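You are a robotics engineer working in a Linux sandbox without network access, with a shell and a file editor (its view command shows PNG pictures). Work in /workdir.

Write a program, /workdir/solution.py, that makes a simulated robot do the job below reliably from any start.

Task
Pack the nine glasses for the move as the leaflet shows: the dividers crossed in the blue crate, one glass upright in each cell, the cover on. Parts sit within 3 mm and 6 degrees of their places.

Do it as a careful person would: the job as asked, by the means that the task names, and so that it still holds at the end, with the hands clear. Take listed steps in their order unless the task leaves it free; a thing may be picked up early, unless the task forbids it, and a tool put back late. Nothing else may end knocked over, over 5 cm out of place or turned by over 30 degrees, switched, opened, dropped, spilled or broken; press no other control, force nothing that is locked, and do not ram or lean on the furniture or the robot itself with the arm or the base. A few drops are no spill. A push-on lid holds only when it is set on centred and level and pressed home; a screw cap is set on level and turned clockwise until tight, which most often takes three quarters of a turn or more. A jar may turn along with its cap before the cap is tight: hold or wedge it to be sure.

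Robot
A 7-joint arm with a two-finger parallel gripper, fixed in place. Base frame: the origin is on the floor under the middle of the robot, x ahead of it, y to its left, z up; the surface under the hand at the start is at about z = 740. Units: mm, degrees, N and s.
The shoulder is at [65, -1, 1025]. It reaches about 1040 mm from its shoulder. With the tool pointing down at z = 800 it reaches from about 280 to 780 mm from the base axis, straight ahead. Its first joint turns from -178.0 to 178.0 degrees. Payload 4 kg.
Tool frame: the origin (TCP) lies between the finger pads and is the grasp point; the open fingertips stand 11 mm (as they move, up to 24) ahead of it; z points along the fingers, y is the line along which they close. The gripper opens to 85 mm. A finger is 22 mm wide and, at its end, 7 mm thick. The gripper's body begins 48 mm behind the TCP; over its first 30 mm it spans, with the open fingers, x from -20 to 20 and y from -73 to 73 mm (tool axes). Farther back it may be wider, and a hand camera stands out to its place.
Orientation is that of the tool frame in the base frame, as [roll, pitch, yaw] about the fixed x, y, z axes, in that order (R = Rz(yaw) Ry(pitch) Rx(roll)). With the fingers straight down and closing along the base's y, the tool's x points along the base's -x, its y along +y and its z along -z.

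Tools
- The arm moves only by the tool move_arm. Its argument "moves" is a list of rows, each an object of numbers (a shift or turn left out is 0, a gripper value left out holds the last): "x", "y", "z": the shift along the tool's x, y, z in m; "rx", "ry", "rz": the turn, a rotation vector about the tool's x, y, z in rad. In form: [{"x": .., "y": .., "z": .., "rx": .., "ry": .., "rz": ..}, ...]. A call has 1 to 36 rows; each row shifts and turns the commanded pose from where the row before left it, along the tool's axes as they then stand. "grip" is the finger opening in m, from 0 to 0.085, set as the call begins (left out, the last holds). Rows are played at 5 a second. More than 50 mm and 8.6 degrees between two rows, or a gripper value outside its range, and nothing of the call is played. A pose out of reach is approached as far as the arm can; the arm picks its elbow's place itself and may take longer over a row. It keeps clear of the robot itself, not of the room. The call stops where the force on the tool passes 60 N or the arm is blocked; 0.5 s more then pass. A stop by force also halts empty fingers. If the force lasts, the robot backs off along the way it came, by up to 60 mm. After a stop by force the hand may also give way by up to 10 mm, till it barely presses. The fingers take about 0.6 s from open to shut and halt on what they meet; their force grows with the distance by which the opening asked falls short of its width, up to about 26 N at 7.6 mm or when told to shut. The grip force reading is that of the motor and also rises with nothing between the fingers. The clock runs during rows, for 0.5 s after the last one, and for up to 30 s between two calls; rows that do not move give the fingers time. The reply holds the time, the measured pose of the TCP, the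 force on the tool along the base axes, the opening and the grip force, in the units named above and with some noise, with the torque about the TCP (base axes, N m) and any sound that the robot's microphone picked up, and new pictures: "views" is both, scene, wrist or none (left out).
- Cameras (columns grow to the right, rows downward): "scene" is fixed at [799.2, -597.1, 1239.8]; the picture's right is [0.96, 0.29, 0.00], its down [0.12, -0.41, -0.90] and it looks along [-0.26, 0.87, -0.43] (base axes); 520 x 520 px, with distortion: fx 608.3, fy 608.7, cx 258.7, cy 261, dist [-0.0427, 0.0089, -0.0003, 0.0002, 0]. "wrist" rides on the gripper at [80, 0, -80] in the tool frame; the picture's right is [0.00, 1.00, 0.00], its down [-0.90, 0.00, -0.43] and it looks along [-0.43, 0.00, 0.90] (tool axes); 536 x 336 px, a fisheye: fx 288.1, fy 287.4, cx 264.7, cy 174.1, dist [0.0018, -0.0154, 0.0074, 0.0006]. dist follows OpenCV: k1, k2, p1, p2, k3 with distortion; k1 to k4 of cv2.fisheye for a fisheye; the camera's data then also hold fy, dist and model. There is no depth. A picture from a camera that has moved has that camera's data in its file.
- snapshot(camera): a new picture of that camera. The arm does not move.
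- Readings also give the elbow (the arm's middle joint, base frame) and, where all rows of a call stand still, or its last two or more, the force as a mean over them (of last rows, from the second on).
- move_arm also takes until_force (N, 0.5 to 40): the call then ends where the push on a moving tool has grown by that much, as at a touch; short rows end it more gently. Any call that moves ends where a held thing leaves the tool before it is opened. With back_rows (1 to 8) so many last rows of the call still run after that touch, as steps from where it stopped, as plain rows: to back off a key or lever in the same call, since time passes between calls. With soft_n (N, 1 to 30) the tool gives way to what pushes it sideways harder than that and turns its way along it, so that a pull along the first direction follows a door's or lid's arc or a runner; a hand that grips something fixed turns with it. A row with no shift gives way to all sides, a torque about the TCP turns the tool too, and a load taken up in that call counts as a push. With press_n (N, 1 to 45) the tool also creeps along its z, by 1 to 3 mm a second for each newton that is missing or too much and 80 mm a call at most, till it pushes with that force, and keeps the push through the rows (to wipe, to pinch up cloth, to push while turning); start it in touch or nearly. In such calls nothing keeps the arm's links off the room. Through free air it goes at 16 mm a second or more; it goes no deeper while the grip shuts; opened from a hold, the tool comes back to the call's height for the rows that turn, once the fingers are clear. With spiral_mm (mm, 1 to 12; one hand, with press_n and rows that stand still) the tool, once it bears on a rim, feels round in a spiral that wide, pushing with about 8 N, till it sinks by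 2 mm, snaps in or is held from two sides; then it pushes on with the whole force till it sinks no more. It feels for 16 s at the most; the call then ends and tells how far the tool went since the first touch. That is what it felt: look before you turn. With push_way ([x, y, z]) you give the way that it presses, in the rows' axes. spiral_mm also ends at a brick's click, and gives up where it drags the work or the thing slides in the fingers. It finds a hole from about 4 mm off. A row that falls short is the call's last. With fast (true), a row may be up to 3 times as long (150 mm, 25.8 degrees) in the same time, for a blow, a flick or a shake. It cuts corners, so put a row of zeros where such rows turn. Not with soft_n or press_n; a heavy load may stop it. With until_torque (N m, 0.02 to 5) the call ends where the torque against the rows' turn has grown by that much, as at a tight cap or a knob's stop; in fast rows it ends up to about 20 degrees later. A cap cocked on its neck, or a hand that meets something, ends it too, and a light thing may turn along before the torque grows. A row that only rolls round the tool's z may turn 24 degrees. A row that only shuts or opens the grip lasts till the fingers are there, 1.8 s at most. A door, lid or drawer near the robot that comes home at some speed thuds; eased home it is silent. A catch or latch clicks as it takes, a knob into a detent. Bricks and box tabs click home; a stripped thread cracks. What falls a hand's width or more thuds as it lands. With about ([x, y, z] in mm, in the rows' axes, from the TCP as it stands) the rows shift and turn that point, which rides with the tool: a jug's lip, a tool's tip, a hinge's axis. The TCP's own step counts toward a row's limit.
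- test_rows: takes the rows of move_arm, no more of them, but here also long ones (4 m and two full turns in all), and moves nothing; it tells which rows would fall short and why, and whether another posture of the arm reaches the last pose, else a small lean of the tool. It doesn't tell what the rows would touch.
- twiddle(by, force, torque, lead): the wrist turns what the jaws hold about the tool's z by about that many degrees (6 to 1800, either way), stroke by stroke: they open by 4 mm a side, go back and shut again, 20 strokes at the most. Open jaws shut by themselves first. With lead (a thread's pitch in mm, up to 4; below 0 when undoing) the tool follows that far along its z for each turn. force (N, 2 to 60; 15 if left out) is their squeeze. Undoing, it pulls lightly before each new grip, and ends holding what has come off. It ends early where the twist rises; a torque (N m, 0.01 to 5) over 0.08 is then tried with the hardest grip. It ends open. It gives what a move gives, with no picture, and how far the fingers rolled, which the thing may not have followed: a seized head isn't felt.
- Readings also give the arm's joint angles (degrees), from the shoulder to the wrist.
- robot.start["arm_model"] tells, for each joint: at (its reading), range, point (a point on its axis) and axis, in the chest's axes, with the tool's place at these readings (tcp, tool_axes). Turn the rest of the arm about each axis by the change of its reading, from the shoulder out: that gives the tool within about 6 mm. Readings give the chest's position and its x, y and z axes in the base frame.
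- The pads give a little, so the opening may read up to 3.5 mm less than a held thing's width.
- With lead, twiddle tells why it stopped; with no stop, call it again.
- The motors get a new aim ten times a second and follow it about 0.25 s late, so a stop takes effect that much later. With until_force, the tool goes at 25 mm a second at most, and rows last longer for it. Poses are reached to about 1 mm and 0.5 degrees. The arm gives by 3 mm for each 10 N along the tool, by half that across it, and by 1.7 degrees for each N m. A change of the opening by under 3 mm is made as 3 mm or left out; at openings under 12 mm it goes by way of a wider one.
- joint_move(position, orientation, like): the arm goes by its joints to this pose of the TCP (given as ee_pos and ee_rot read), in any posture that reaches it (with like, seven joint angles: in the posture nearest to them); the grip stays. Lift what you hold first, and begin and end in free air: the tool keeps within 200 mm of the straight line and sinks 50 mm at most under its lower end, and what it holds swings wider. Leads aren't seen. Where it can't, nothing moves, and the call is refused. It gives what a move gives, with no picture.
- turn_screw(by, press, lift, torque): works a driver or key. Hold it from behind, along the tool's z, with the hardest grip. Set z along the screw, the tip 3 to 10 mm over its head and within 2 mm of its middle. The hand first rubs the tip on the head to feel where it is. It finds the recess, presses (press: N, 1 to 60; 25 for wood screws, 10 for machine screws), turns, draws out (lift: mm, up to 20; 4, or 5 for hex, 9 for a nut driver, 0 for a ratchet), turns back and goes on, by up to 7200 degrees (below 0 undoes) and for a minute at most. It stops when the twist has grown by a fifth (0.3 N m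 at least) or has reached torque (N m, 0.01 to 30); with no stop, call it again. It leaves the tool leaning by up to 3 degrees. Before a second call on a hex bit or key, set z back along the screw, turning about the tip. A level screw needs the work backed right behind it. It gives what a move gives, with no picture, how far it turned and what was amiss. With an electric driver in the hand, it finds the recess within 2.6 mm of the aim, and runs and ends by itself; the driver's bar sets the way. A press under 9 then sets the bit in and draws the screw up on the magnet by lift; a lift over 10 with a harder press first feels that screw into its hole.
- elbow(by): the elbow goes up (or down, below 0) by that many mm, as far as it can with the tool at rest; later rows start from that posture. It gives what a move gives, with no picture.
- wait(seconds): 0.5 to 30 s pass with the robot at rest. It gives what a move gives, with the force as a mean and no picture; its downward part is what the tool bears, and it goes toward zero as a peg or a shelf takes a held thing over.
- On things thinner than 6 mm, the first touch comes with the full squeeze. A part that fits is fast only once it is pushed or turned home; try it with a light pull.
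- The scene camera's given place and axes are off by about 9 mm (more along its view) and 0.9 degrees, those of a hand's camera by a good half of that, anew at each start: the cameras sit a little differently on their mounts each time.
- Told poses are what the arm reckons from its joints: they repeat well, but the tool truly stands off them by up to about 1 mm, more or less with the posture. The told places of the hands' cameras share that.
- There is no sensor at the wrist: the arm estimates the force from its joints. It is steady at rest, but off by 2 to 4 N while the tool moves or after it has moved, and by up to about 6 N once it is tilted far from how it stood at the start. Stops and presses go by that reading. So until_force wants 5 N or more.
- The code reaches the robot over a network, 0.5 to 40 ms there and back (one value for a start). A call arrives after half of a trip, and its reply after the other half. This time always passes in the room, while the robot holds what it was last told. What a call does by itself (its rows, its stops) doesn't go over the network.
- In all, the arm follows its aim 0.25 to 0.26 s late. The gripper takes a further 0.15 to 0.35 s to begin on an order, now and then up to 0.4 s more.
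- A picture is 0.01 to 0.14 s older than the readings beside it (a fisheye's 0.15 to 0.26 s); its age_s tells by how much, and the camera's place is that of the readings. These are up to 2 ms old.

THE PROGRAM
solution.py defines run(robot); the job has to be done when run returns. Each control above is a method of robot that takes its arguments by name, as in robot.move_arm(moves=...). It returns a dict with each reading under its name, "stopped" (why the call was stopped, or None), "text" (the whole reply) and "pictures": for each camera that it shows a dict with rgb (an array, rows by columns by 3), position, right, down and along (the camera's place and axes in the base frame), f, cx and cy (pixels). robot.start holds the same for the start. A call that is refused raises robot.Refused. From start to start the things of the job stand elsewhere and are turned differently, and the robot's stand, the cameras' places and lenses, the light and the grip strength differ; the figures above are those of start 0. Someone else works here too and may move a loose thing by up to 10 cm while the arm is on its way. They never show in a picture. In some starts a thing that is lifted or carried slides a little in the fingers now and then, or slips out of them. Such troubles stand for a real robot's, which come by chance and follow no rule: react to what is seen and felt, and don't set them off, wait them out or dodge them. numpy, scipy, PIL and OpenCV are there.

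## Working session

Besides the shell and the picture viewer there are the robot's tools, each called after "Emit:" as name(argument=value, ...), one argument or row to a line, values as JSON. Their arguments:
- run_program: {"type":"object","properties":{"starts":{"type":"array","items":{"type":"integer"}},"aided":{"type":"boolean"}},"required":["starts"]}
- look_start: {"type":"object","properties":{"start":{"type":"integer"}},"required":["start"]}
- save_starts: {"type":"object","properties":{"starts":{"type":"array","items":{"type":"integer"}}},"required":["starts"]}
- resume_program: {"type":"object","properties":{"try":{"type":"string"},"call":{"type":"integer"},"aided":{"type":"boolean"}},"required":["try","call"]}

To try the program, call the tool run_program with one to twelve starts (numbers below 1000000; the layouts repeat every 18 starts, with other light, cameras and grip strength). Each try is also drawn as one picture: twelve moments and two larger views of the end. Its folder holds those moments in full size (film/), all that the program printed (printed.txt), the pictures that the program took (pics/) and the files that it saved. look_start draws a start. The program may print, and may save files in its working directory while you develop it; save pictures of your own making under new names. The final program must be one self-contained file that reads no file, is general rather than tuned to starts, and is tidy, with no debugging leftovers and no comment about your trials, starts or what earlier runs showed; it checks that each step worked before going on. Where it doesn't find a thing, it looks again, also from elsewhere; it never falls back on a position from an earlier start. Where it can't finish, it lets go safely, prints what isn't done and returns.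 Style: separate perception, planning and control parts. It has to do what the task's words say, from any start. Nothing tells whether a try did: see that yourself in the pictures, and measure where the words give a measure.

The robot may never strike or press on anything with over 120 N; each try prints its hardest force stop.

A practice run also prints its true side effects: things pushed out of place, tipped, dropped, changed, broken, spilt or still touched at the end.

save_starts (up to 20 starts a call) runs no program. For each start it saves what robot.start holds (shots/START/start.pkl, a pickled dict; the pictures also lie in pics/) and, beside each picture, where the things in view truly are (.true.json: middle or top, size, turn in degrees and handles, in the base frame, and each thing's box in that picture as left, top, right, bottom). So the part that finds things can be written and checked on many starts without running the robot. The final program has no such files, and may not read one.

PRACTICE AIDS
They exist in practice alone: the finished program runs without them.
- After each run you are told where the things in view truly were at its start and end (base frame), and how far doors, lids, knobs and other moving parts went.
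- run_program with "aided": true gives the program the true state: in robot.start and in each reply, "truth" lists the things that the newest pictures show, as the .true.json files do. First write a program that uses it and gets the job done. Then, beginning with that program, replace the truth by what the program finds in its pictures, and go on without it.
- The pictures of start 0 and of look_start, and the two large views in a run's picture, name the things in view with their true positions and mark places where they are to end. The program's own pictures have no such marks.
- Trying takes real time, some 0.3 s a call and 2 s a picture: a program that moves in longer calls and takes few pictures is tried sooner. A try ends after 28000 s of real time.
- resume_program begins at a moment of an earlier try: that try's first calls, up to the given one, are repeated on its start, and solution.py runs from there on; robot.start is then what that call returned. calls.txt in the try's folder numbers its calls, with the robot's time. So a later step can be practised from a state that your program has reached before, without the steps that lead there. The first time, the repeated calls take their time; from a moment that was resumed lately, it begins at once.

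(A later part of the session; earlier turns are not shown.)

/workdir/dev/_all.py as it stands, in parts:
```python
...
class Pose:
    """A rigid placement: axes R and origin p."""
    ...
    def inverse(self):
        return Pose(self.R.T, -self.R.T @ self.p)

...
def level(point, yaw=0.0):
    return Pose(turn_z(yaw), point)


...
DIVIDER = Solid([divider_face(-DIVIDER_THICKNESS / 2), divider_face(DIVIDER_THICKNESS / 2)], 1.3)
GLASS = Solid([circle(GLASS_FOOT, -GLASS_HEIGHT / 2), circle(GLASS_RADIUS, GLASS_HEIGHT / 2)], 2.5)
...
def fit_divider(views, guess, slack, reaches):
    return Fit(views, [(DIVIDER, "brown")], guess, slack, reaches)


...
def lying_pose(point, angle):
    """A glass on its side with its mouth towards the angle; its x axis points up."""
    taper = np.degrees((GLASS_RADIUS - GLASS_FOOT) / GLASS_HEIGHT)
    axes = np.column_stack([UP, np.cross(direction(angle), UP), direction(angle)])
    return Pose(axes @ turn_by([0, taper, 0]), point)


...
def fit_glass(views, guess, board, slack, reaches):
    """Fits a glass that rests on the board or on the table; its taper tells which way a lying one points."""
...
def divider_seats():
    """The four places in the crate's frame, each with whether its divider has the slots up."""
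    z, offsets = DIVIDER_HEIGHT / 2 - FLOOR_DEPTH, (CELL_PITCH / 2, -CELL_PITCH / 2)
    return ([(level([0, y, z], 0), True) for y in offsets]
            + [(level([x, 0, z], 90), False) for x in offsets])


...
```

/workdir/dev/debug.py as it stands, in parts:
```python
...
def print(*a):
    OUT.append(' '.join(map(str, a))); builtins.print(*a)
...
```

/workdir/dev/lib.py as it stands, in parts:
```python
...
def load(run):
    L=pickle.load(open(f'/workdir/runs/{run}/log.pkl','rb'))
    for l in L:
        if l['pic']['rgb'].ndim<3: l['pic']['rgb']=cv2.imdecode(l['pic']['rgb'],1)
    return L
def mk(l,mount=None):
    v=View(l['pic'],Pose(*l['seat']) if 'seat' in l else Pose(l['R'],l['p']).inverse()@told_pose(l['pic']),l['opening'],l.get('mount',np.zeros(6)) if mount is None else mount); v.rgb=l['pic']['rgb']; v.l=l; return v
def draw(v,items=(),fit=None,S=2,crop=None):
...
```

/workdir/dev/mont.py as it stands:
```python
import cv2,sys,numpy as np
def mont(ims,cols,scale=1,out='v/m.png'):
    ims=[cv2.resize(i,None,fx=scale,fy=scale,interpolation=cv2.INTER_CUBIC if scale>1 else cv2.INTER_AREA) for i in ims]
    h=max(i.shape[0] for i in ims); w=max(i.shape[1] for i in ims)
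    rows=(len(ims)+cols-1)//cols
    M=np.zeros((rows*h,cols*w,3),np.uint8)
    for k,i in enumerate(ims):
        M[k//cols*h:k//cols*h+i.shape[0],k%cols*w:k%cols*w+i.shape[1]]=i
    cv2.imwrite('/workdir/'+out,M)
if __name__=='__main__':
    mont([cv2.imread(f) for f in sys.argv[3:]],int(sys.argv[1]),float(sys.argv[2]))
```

```bash
cd /workdir; grep -v "look_down\|locate_crate" runs/007_start2/out.txt | cut -c1-200 | head -90;  grep -v "look_down\|locate_crate" runs/007_start4/out.txt | cut -c1-200 | grep -A22 -m1 bring_over
```

```text
    crate [510.1 205.7 804.6] -44.88 mount [ 0.3  1.1  3.4 -0.1  0.1 -0.1] cover [376.1 -80.3   3.8] dividers [(204, False), (235, False), (174, True), (143, True)]
    glasses 9 [(-329, -46, 'up'), (-335, -113, 'up'), (-251, -30, 'up'), (-252, 54, 'up'), (-168, 53, 'up'), (-243, -125, 'up'), (-469, 109, 132), (-476, -69, 132), (-468, 56, 127)]
    #17 call 35 set_divider/go
      fit 0.79 [the divider has moved] in crate [143.1   0.  -27.4] up [0. 0.] - truth [1.5 0.8 0.2] tilt 0
    call 40 t=75.1 set_divider/take p=[620.0, 113.3, 794.0] F=[1.5, -1.4, 0.0] op=17.8 stop=None 
    #18 call 43 set_divider
      fit 0.80 [the divider is not bet] in crate [143.6  -0.2 -27.4] up [0. 0.] - truth [1.8 0.2 0.2] tilt 0
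    #19 call 46 set_divider/align
      fit 0.98 [the part does not sit ] in crate [ 1.1 30.7 35.6] up [0.1 0.1] - truth [0.2 0.4 0.2] tilt 0
    call 51 t=90.7 set_divider/lower p=[539.7, 217.0, 798.8] F=[-0.6, -1.1, 0.4] op=3.8 stop=stopped in row 14: the force on the tool changed by as much  
    #20 call 56 set_divider
    #21 call 58 set_divider/go
      fit 0.78 [the divider has moved] in crate [174.1   0.5 -27.4] up [0. 0.] - truth [1.5 1.  0.2] tilt 0
    call 62 t=106.2 set_divider/take p=[642.3, 92.0, 793.0] F=[0.2, -2.8, -0.9] op=17.8 stop=None 
    #22 call 65 set_divider
      fit 0.82 [the divider is not bet] in crate [174.3  -0.1 -27.4] up [0. 0.] - truth [1.3 0.4 0.2] tilt 0
    #23 call 68 set_divider/align
      fit 0.97 [the part does not sit ] in crate [  1.7 -28.8  35.4] up [-0.4  0.3] - truth [0.8 0.1 0. ] tilt 0
    call 73 t=122.1 set_divider/lower p=[497.7, 175.7, 799.1] F=[0.6, -1.2, 0.2] op=3.8 stop=stopped in row 15: the force on the tool changed by as much  
    #24 call 78 set_divider
    #25 call 80 set_divider/go
      fit 0.79 [the divider has moved] in crate [205.2   0.2 -27.4] up [0. 0.] - truth [1.5 1.1 0.2] tilt 180
    call 83 t=136.5 set_divider/take p=[664.1, 69.2, 793.6] F=[0.4, -1.1, -0.5] op=17.8 stop=None 
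    #26 call 86 set_divider
      fit 0.90 [the divider is not bet] in crate [205.9  -0.2 -27.4] up [0. 0.] - truth [1.7 0.4 0.2] tilt 180
    call 87 t=139.8 set_divider/carry p=[663.8, 69.9, 881.9] F=[0.6, -0.8, -1.1] op=0.0 stop=stopped in row 5: the held thing left the tool; the commande 
divider 3: the part slipped out of the fingers
    #31 call 100 set_divider/go
      fit 0.80 [the divider has moved] in crate [205.   -0.  -27.4] up [0. 0.] - truth [1.7 0.7 0.2] tilt 180
    call 105 t=163.0 set_divider/take p=[664.4, 69.9, 794.3] F=[1.7, -1.4, -0.2] op=17.5 stop=None 
    #32 call 108 set_divider
      fit 0.90 [the divider is not bet] in crate [204.9  -0.8 -27.4] up [0. 0.] - truth [1.1 0.2 0.2] tilt 180
    #33 call 111 set_divider/align
      fit 0.93 [the part does not sit ] in crate [29.2  1.8 35.3] up [-0.  0.] - truth [ 0.8  0.5 -0.1] tilt 180
    call 116 t=177.2 set_divider/lower p=[540.8, 195.3, 799.4] F=[0.1, -1.7, -0.6] op=3.8 stop=stopped in row 14: the force on the tool changed by as much  
    #34 call 121 set_divider
divider 3: the divider does not sit in its place
    #39 call 131 set_divider/go
      fit 0.79 [the divider has moved] in crate [ -0.6 -30.3 -27.4] up [0. 0.] - truth [ 0.7 -0.1 -4.8] tilt 0
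divider 3: the divider's slots point the wrong way
    #44 call 141 set_divider/go
      fit 0.82 [the divider has moved] in crate [236.1  -0.6 -27.4] up [0. 0.] - truth [1.3 0.8 0.2] tilt 180
    call 143 t=215.8 set_divider/take p=[685.8, 47.4, 794.6] F=[0.7, -1.6, -0.7] op=17.8 stop=None 
    #45 call 146 set_divider
      fit 0.84 [the divider is not bet] in crate [236.5  -0.9 -27.4] up [0. 0.] - truth [1.5 0.3 0.2] tilt 180
    #46 call 149 set_divider/align
      fit 0.92 [the part does not sit ] in crate [29.3  2.5 34.2] up [-0.2  0.1] - truth [ 1.5  0.9 -0.2] tilt 180
    call 154 t=228.1 set_divider/lower p=[539.1, 194.8, 849.4] F=[1.0, -1.5, 0.2] op=3.8 stop=stopped in row 4: the force on the tool changed by as much a 
    call 157 t=231.5 set_divider/lower p=[539.2, 194.0, 849.4] F=[0.6, -1.9, 1.2] op=3.8 stop=stopped in row 4: the force on the tool changed by as much a 
divider 3: the part does not go all the way down
    call 162 t=240.6 let_go p=[685.6, 47.8, 794.5] F=[-1.0, -1.3, 5.8] op=3.8 stop=None 
    #51 call 176 set_divider/go
      fit 0.79 [the divider has moved] in crate [ -0.7 -30.6 -27.4] up [0. 0.] - truth [ 0.5 -0.1 -4.8] tilt 0
divider 3: the divider's slots point the wrong way
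    #56 call 186 set_divider/go
      fit 0.78 [the divider has moved] in crate [  0.1  30.  -27.4] up [0. 0.] - truth [ 1.5  0.  -4.8] tilt 0
divider 3: the divider's slots point the wrong way
    #61 call 196 set_divider/go
      fit 0.80 [the divider has moved] in crate [236.   -0.3 -27.4] up [0. 0.] - truth [0.9 1.2 0.2] tilt 180
    call 199 t=297.2 set_divider/take p=[685.1, 47.4, 794.0] F=[0.3, -2.2, -0.2] op=17.8 stop=None 
    #62 call 202 set_divider
      fit 0.82 [the divider is not bet] in crate [236.3  -0.3 -27.4] up [0. 0.] - truth [1.1 0.9 0.2] tilt 180
    #63 call 205 set_divider/align
      fit 0.93 [the part does not sit ] in crate [29.2  2.3 35.6] up [ 0. -0.] - truth [1.4 0.9 0.2] tilt 180
    call 210 t=309.5 set_divider/lower p=[538.5, 193.1, 848.9] F=[0.4, -1.6, -0.2] op=3.8 stop=stopped in row 4: the force on the tool changed by as much a 
    call 213 t=312.9 set_divider/lower p=[538.9, 192.8, 848.8] F=[2.1, -2.4, 0.5] op=3.8 stop=stopped in row 4: the force on the tool changed by as much a 
divider 3: the part does not go all the way down
    call 218 t=322.2 let_go p=[685.5, 47.5, 796.3] F=[-0.5, -1.6, -0.2] op=3.8 stop=stopped in row 14: the force on the tool changed by as much  
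divider 4: no such divider is in sight
    #69 call 235 set_divider/go
      fit 0.78 [the divider has moved] in crate [  0.5  29.8 -27.4] up [0. 0.] - truth [ 1.7 -0.2 -4.8] tilt 0
divider 4: the divider's slots point the wrong way
    #74 call 245 set_divider/go
      fit 0.79 [the divider has moved] in crate [  1.   29.8 -27.4] up [0. 0.] - truth [ 2.1 -0.3 -4.8] tilt 0
divider 4: the divider's slots point the wrong way
    #79 call 255 set_divider/go
      fit 0.80 [the divider has moved] in crate [  0.   29.6 -27.4] up [0. 0.] - truth [ 1.2 -0.1 -4.8] tilt 0
divider 4: the divider's slots point the wrong way
    #84 call 265 set_divider/go
      fit 0.81 [the divider has moved] in crate [  0.3  29.8 -27.4] up [0. 0.] - truth [ 1.8 -0.  -4.8] tilt 0
divider 4: the divider's slots point the wrong way
    #89 call 275 set_divider/go
      fit 0.77 [the divider has moved] in crate [  0.4  29.7 -27.4] up [0. 0.] - truth [ 1.7 -0.5 -4.8] tilt 0
divider 4: the divider's slots point the wrong way
    #94 call 285 set_divider/go
      fit 0.79 [the divider has moved] in crate [  0.4  29.4 -27.4] up [0. 0.] - truth [ 1.5 -0.5 -4.8] tilt 0
divider 4: the divider's slots point the wrong way
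    #99 call 295 set_divider/go
      fit 0.82 [the divider has moved] in crate [ -0.7 -30.5 -27.4] up [0. 0.] - truth [ 0.7 -0.1 -4.8] tilt 0
divider 4: the divider's slots point the wrong way
    #66 call 288 pack_glass/advance_glass/bring_over/close_in/go
      fit 0.89 [the glass has moved] in crate [-467.2  103.2  -40.8] up [57.3  0. ] - truth [-1.   1.6 -0.3] tilt 89
    call 290 t=439.5 pack_glass/advance_glass/bring_over/take p=[181.1, 679.0, 773.1] F=[1.3, -0.3, -0.9] op=62.4 stop=None 
    call 295 t=452.6 pack_glass/advance_glass/bring_over/lower p=[253.9, 461.4, 784.8] F=[0.1, 1.1, 1.2] op=48.0 stop=stopped in row 6: the force on the tool changed by as much a 
    #67 call 302 pack_glass/advance_glass/stand_up/close_in/go
      fit 0.83 [the glass has moved] in crate [-260.2    2.1  -28.8] up [57.3 -0. ] - truth [ 1.3 -0.  -0.4] tilt 89
    call 307 t=474.1 pack_glass/advance_glass/stand_up/take p=[261.0, 456.4, 778.8] F=[2.6, -3.1, -0.7] op=65.9 stop=None 
    #68 call 310 pack_glass/advance_glass/stand_up/hold_glass
      fit 0.00 [the glass is not betwe] in crate [-260.2    3.3  -28.8] up [57.3  0. ] - truth [ 2.3 -0.2 -0.3] tilt 89
glass 9: the glass is not between the fingers
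    call 313 t=481.9 let_go p=[260.8, 456.9, 778.9] F=[2.8, 0.4, 0.2] op=47.6 stop=stopped in row 11: the force on the tool changed by as much  
ee_pos: [347.4, 269.5, 999.5]
ee_rot: [-179.3, -25.3, 45.4]
wrist_force: [0.0, -1.8, 0.1]
wrist_torque: [0.37, 0.02, -0.11]
opening: 84.6
grip_force: 0.0
joint angles: [47.9, -0.9, 6.8, 
ee_pos: [337.3, 274.5, 999.5]
ee_rot: [-179.2, -25.4, 45.5]
wrist_force: [0.4, 0.3, -1.3]
wrist_torque: [0.19, 0.08, -0.03]
opening: 84.6
```

View /workdir/runs/007_start2/film.png

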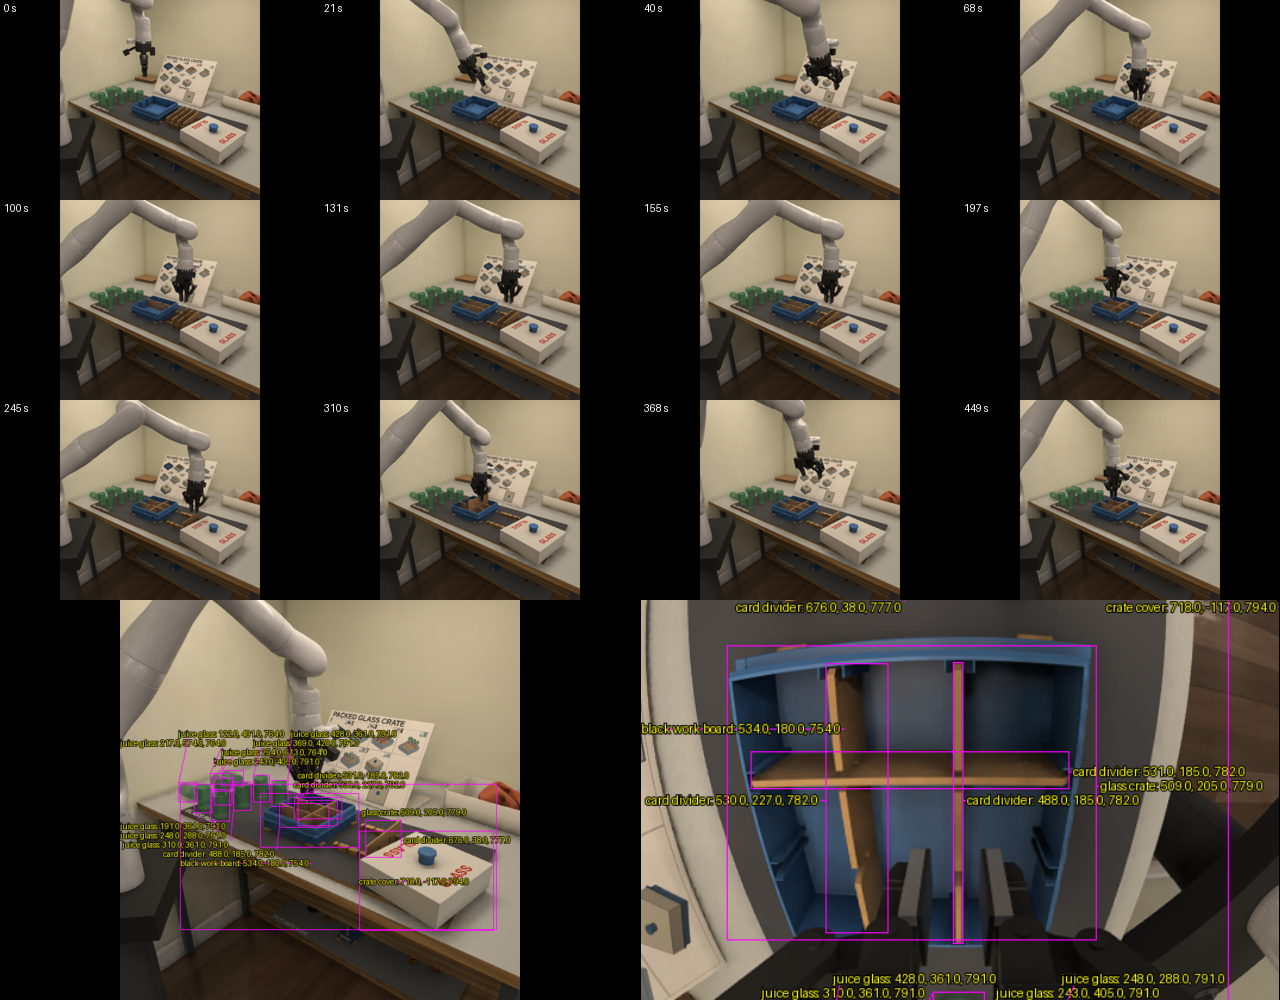

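```bash
cd /workdir/dev; cat > t_x.py <<'E'
from lib import *
ims=[]
for run,ks in (('007_start0',[(20,0),(21,0),(28,0),(45,0),(49,1),(53,2),(57,3),(58,3)]),('007_start2',[(20,0),(24,1),(34,2),(35,2)]),('007_start1',[(44,0),(54,1),(58,2)])):
    L=load(run)
    for k,i in ks:
        v=mk(L[k]); C=Pose(*L[k]['crate']); seat=divider_seats()[i][0]
        f=fit_divider([v],C@seat,(1,1,4,0,0,1),(6,3,2)); f2=fit_divider([v],C@seat,(1,1,0,0,0,1),(6,3,2))
        print(run,k,f'{f.match:.2f}',(C@seat).inverse()(f.pose.p),f'{f2.match:.2f}',(C@seat).inverse()(f2.pose.p))
        if run=='007_start0' and k in(20,21,57,58): ims.append(draw(v,[(DIVIDER,f.pose)],f.edges,S=1))
L=load('007_start1')
for k in (18,30):
    v=mk(L[k]); C=Pose(*L[k]['crate']); f=fit_divider([v],C@level([143,0,-27.4],90),(3,1.5,0,0,0,1),(12,5,2)); print(f.match); ims.append(draw(v,[(DIVIDER,f.pose)],f.edges,S=1))
mont(ims,2,1.4)
E
python t_x.py; grep -n "short\|reach" ../runs/007_start4/out.txt | cut -c1-200 | head; grep -B3 -A12 -m1 "ee_pos" ../runs/007_start4/out.txt | cut -c1-250
```

```text
007_start0 20 0.95 [ 0.68 -0.97 -6.84] 0.93 [ 0.62 -0.72  0.  ]
007_start0 21 0.87 [-2.23  0.53 -5.79] 0.82 [-0.9  -0.61  0.  ]
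007_start0 28 0.95 [ 0.89 -0.26 -5.59] 0.94 [ 0.81 -0.06  0.  ]
007_start0 45 0.97 [0.5  0.71 0.01] 0.97 [0.5  0.71 0.  ]
007_start0 49 0.97 [ 0.81 -0.35  0.48] 0.97 [ 0.73 -0.37  0.  ]
007_start0 53 0.96 [0.82 0.03 1.41] 0.96 [ 0.83 -0.01  0.  ]
007_start0 57 0.94 [ 0.77 -0.81 -3.16] 0.94 [ 0.69 -0.7   0.  ]
007_start0 58 0.72 [-0.16  0.4  -3.4 ] 0.72 [-0.42  0.08  0.  ]
007_start2 20 0.88 [0.94 0.87 1.79] 0.88 [0.55 0.88 0.  ]
007_start2 24 0.88 [ 0.61 -0.26  2.25] 0.88 [ 0.22 -0.26  0.  ]
007_start2 34 0.91 [ 0.72  0.11 11.45] 0.88 [0.59 0.17 0.  ]
007_start2 35 0.48 [-0.24 -0.07 -2.32] 0.49 [0.28 0.21 0.  ]
007_start1 44 0.97 [0.47 0.5  1.62] 0.96 [0.48 0.54 0.  ]
007_start1 54 0.94 [0.58 0.24 1.09] 0.94 [0.51 0.27 0.  ]
007_start1 58 0.98 [ 0.69 -0.58 -0.13] 0.98 [ 0.68 -0.58  0.  ]
0.4762202007819599
0.3968998266890198
    #71 call 324 pack_glass/look_down/look/go
    #72 call 326 pack_glass/look_down/look/go
    call 327 pack_glass/look_down/look/go time_s: 503.1
ee_pos: [347.4, 269.5, 999.5]
ee_rot: [-179.3, -25.3, 45.4]
wrist_force: [0.0, -1.8, 0.1]
wrist_torque: [0.37, 0.02, -0.11]
opening: 84.6
grip_force: 0.0
joint angles: [47.9, -0.9, 6.8, 
    #73 call 328 pack_glass/look_down/look/go
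    call 329 pack_glass/look_down/look/go time_s: 504.7
ee_pos: [337.3, 274.5, 999.5]
ee_rot: [-179.2, -25.4, 45.5]
wrist_force: [0.4, 0.3, -1.3]
wrist_torque: [0.19, 0.08, -0.03]
```

View /workdir/v/m.png

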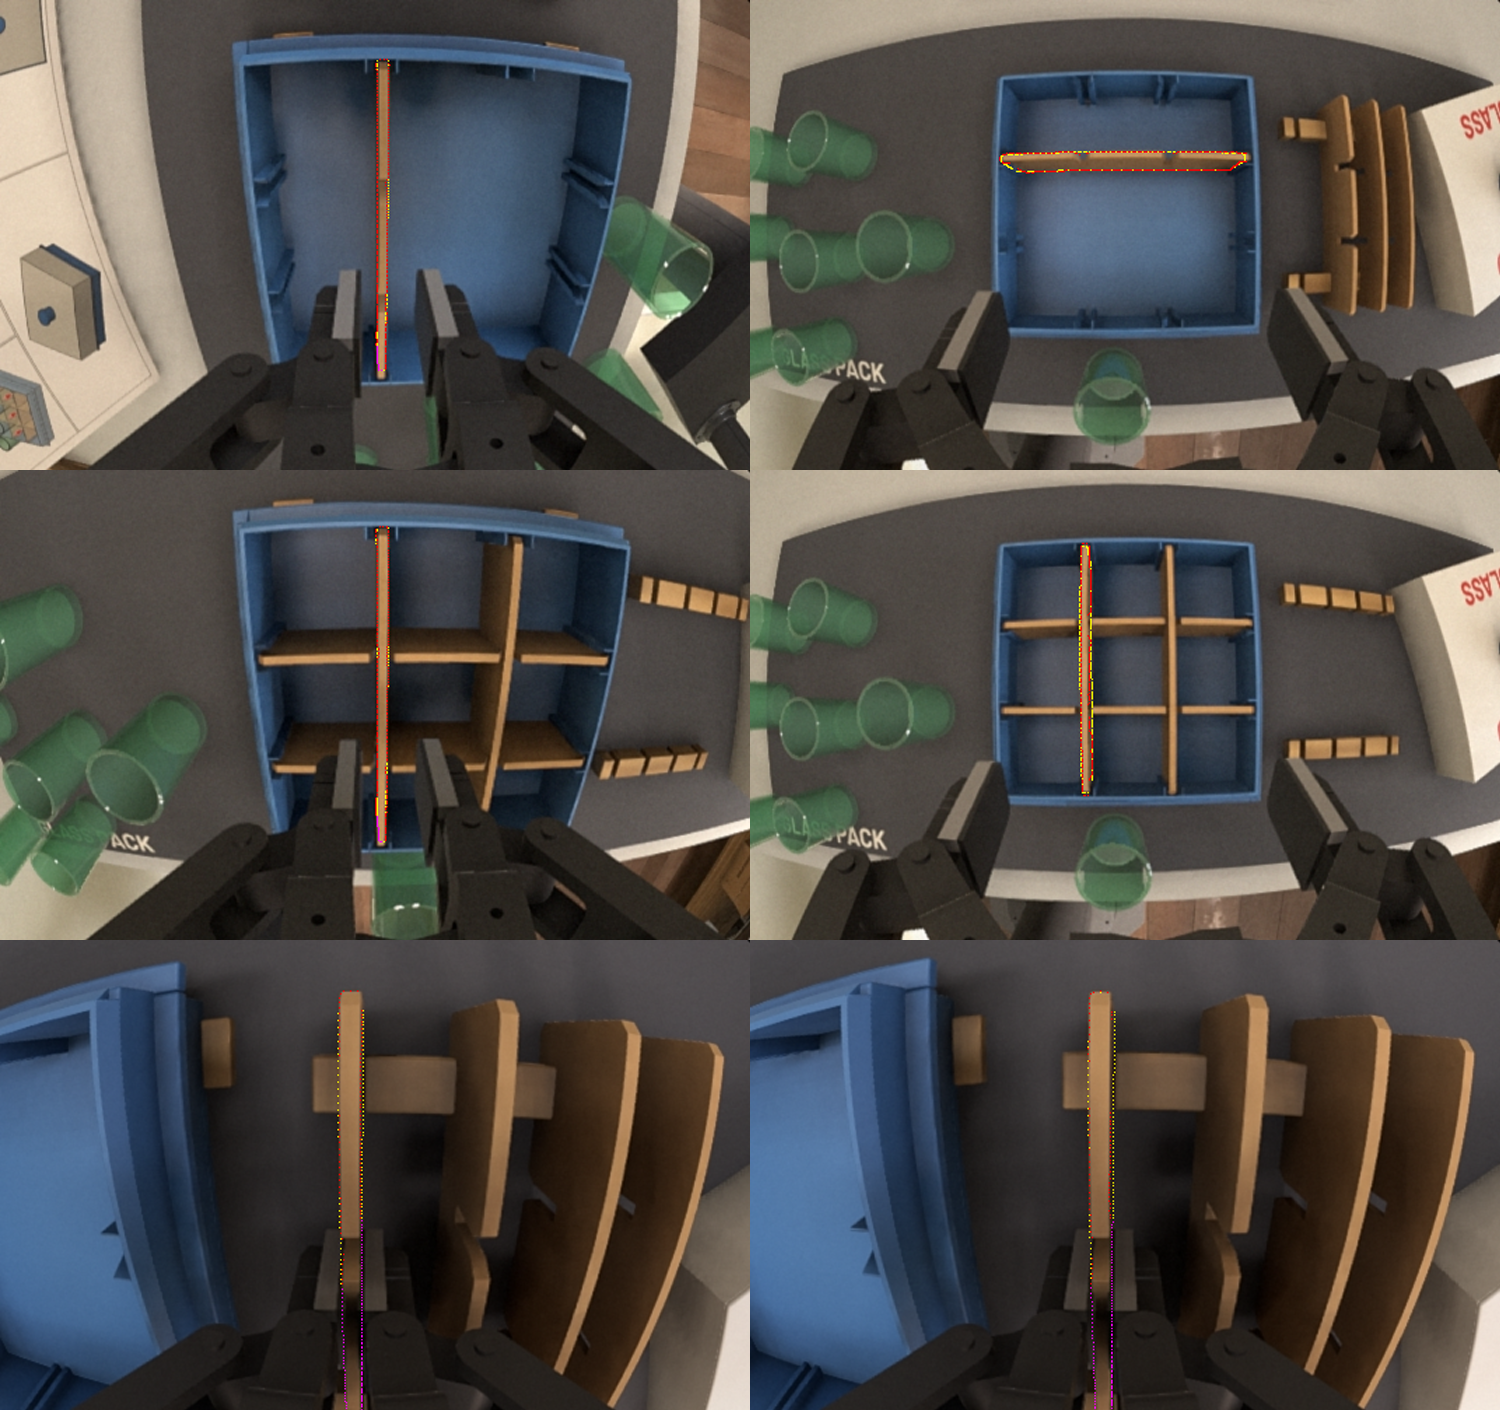

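```bash
cd /workdir; sed -n 295,345p runs/007_start4/calls.txt | cut -c1-260; ls runs/007_start4; cd dev; cat > t_x.py <<'E'
from lib import *
ims=[]
for run,ks in (('007_start4',[66,67,68]),('007_start1',[96,97,98])):
    L=load(run)
    for k in ks:
        v=mk(L[k]); t=min([t for t in L[k]['truth'] if 'juice' in t['name']],key=lambda t:np.linalg.norm(t['centre']-v.tool.p))
        f=fit_glass([v],lying_pose(t['centre'],-45),752,6,(12,5,2)); print(k,f.match,f.pose.p-t['centre'],[e.expected for e in f.edges])
        ims.append(draw(v,[(GLASS,f.pose)],f.edges,S=1))
mont(ims,3,1)
E
python t_x.py
```

```text
295 452.6 s move_arm
296 453.6 s wait
297 454.7 s move_arm
298 455.6 s move_arm
299 457.4 s move_arm
300 458.3 s move_arm
301 466.4 s move_arm
302 466.5 s snapshot
303 467.8 s move_arm
304 468.9 s move_arm
305 470.0 s move_arm
306 471.1 s move_arm
307 474.1 s move_arm
308 475.7 s move_arm
309 476.6 s move_arm
310 476.6 s snapshot
311 477.6 s move_arm
312 479.0 s move_arm
313 481.9 s move_arm
314 483.0 s wait
315 484.1 s move_arm
316 485.0 s move_arm
317 486.7 s move_arm
318 488.1 s move_arm
319 492.6 s move_arm
320 492.6 s snapshot
321 495.4 s move_arm
322 495.5 s snapshot
323 497.8 s move_arm
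324 497.9 s snapshot
325 500.6 s move_arm
326 500.6 s snapshot
327 503.1 s move_arm
328 503.1 s snapshot
329 504.7 s move_arm
330 504.7 s snapshot
331 505.5 s move_arm
332 505.5 s snapshot
333 506.4 s move_arm
334 506.4 s snapshot
335 519.0 s move_arm
336 519.0 s snapshot
337 520.4 s move_arm
338 523.1 s move_arm
339 525.0 s move_arm
340 525.9 s move_arm
341 525.9 s snapshot
342 526.9 s move_arm
343 528.2 s move_arm
344 531.2 s move_arm
345 532.2 s wait
calls.txt
film
film.png
log.pkl
out.txt
pics
printed.txt
solution.py
66 0.8870044602632953 [-1.02  1.61 -0.36] [106]
67 0.8297482081270736 [ 1.33 -0.02 -0.38] [106]
68 0.9184912569032369 [ 2.25 -0.21 -0.36] [55]
96 0.944582124565178 [-0.44  0.89 -0.38] [106]
97 0.903287622000713 [ 1.32  0.52 -0.39] [106]
98 0.9550530627615131 [ 2.14 -0.95 -0.35] [54]
```

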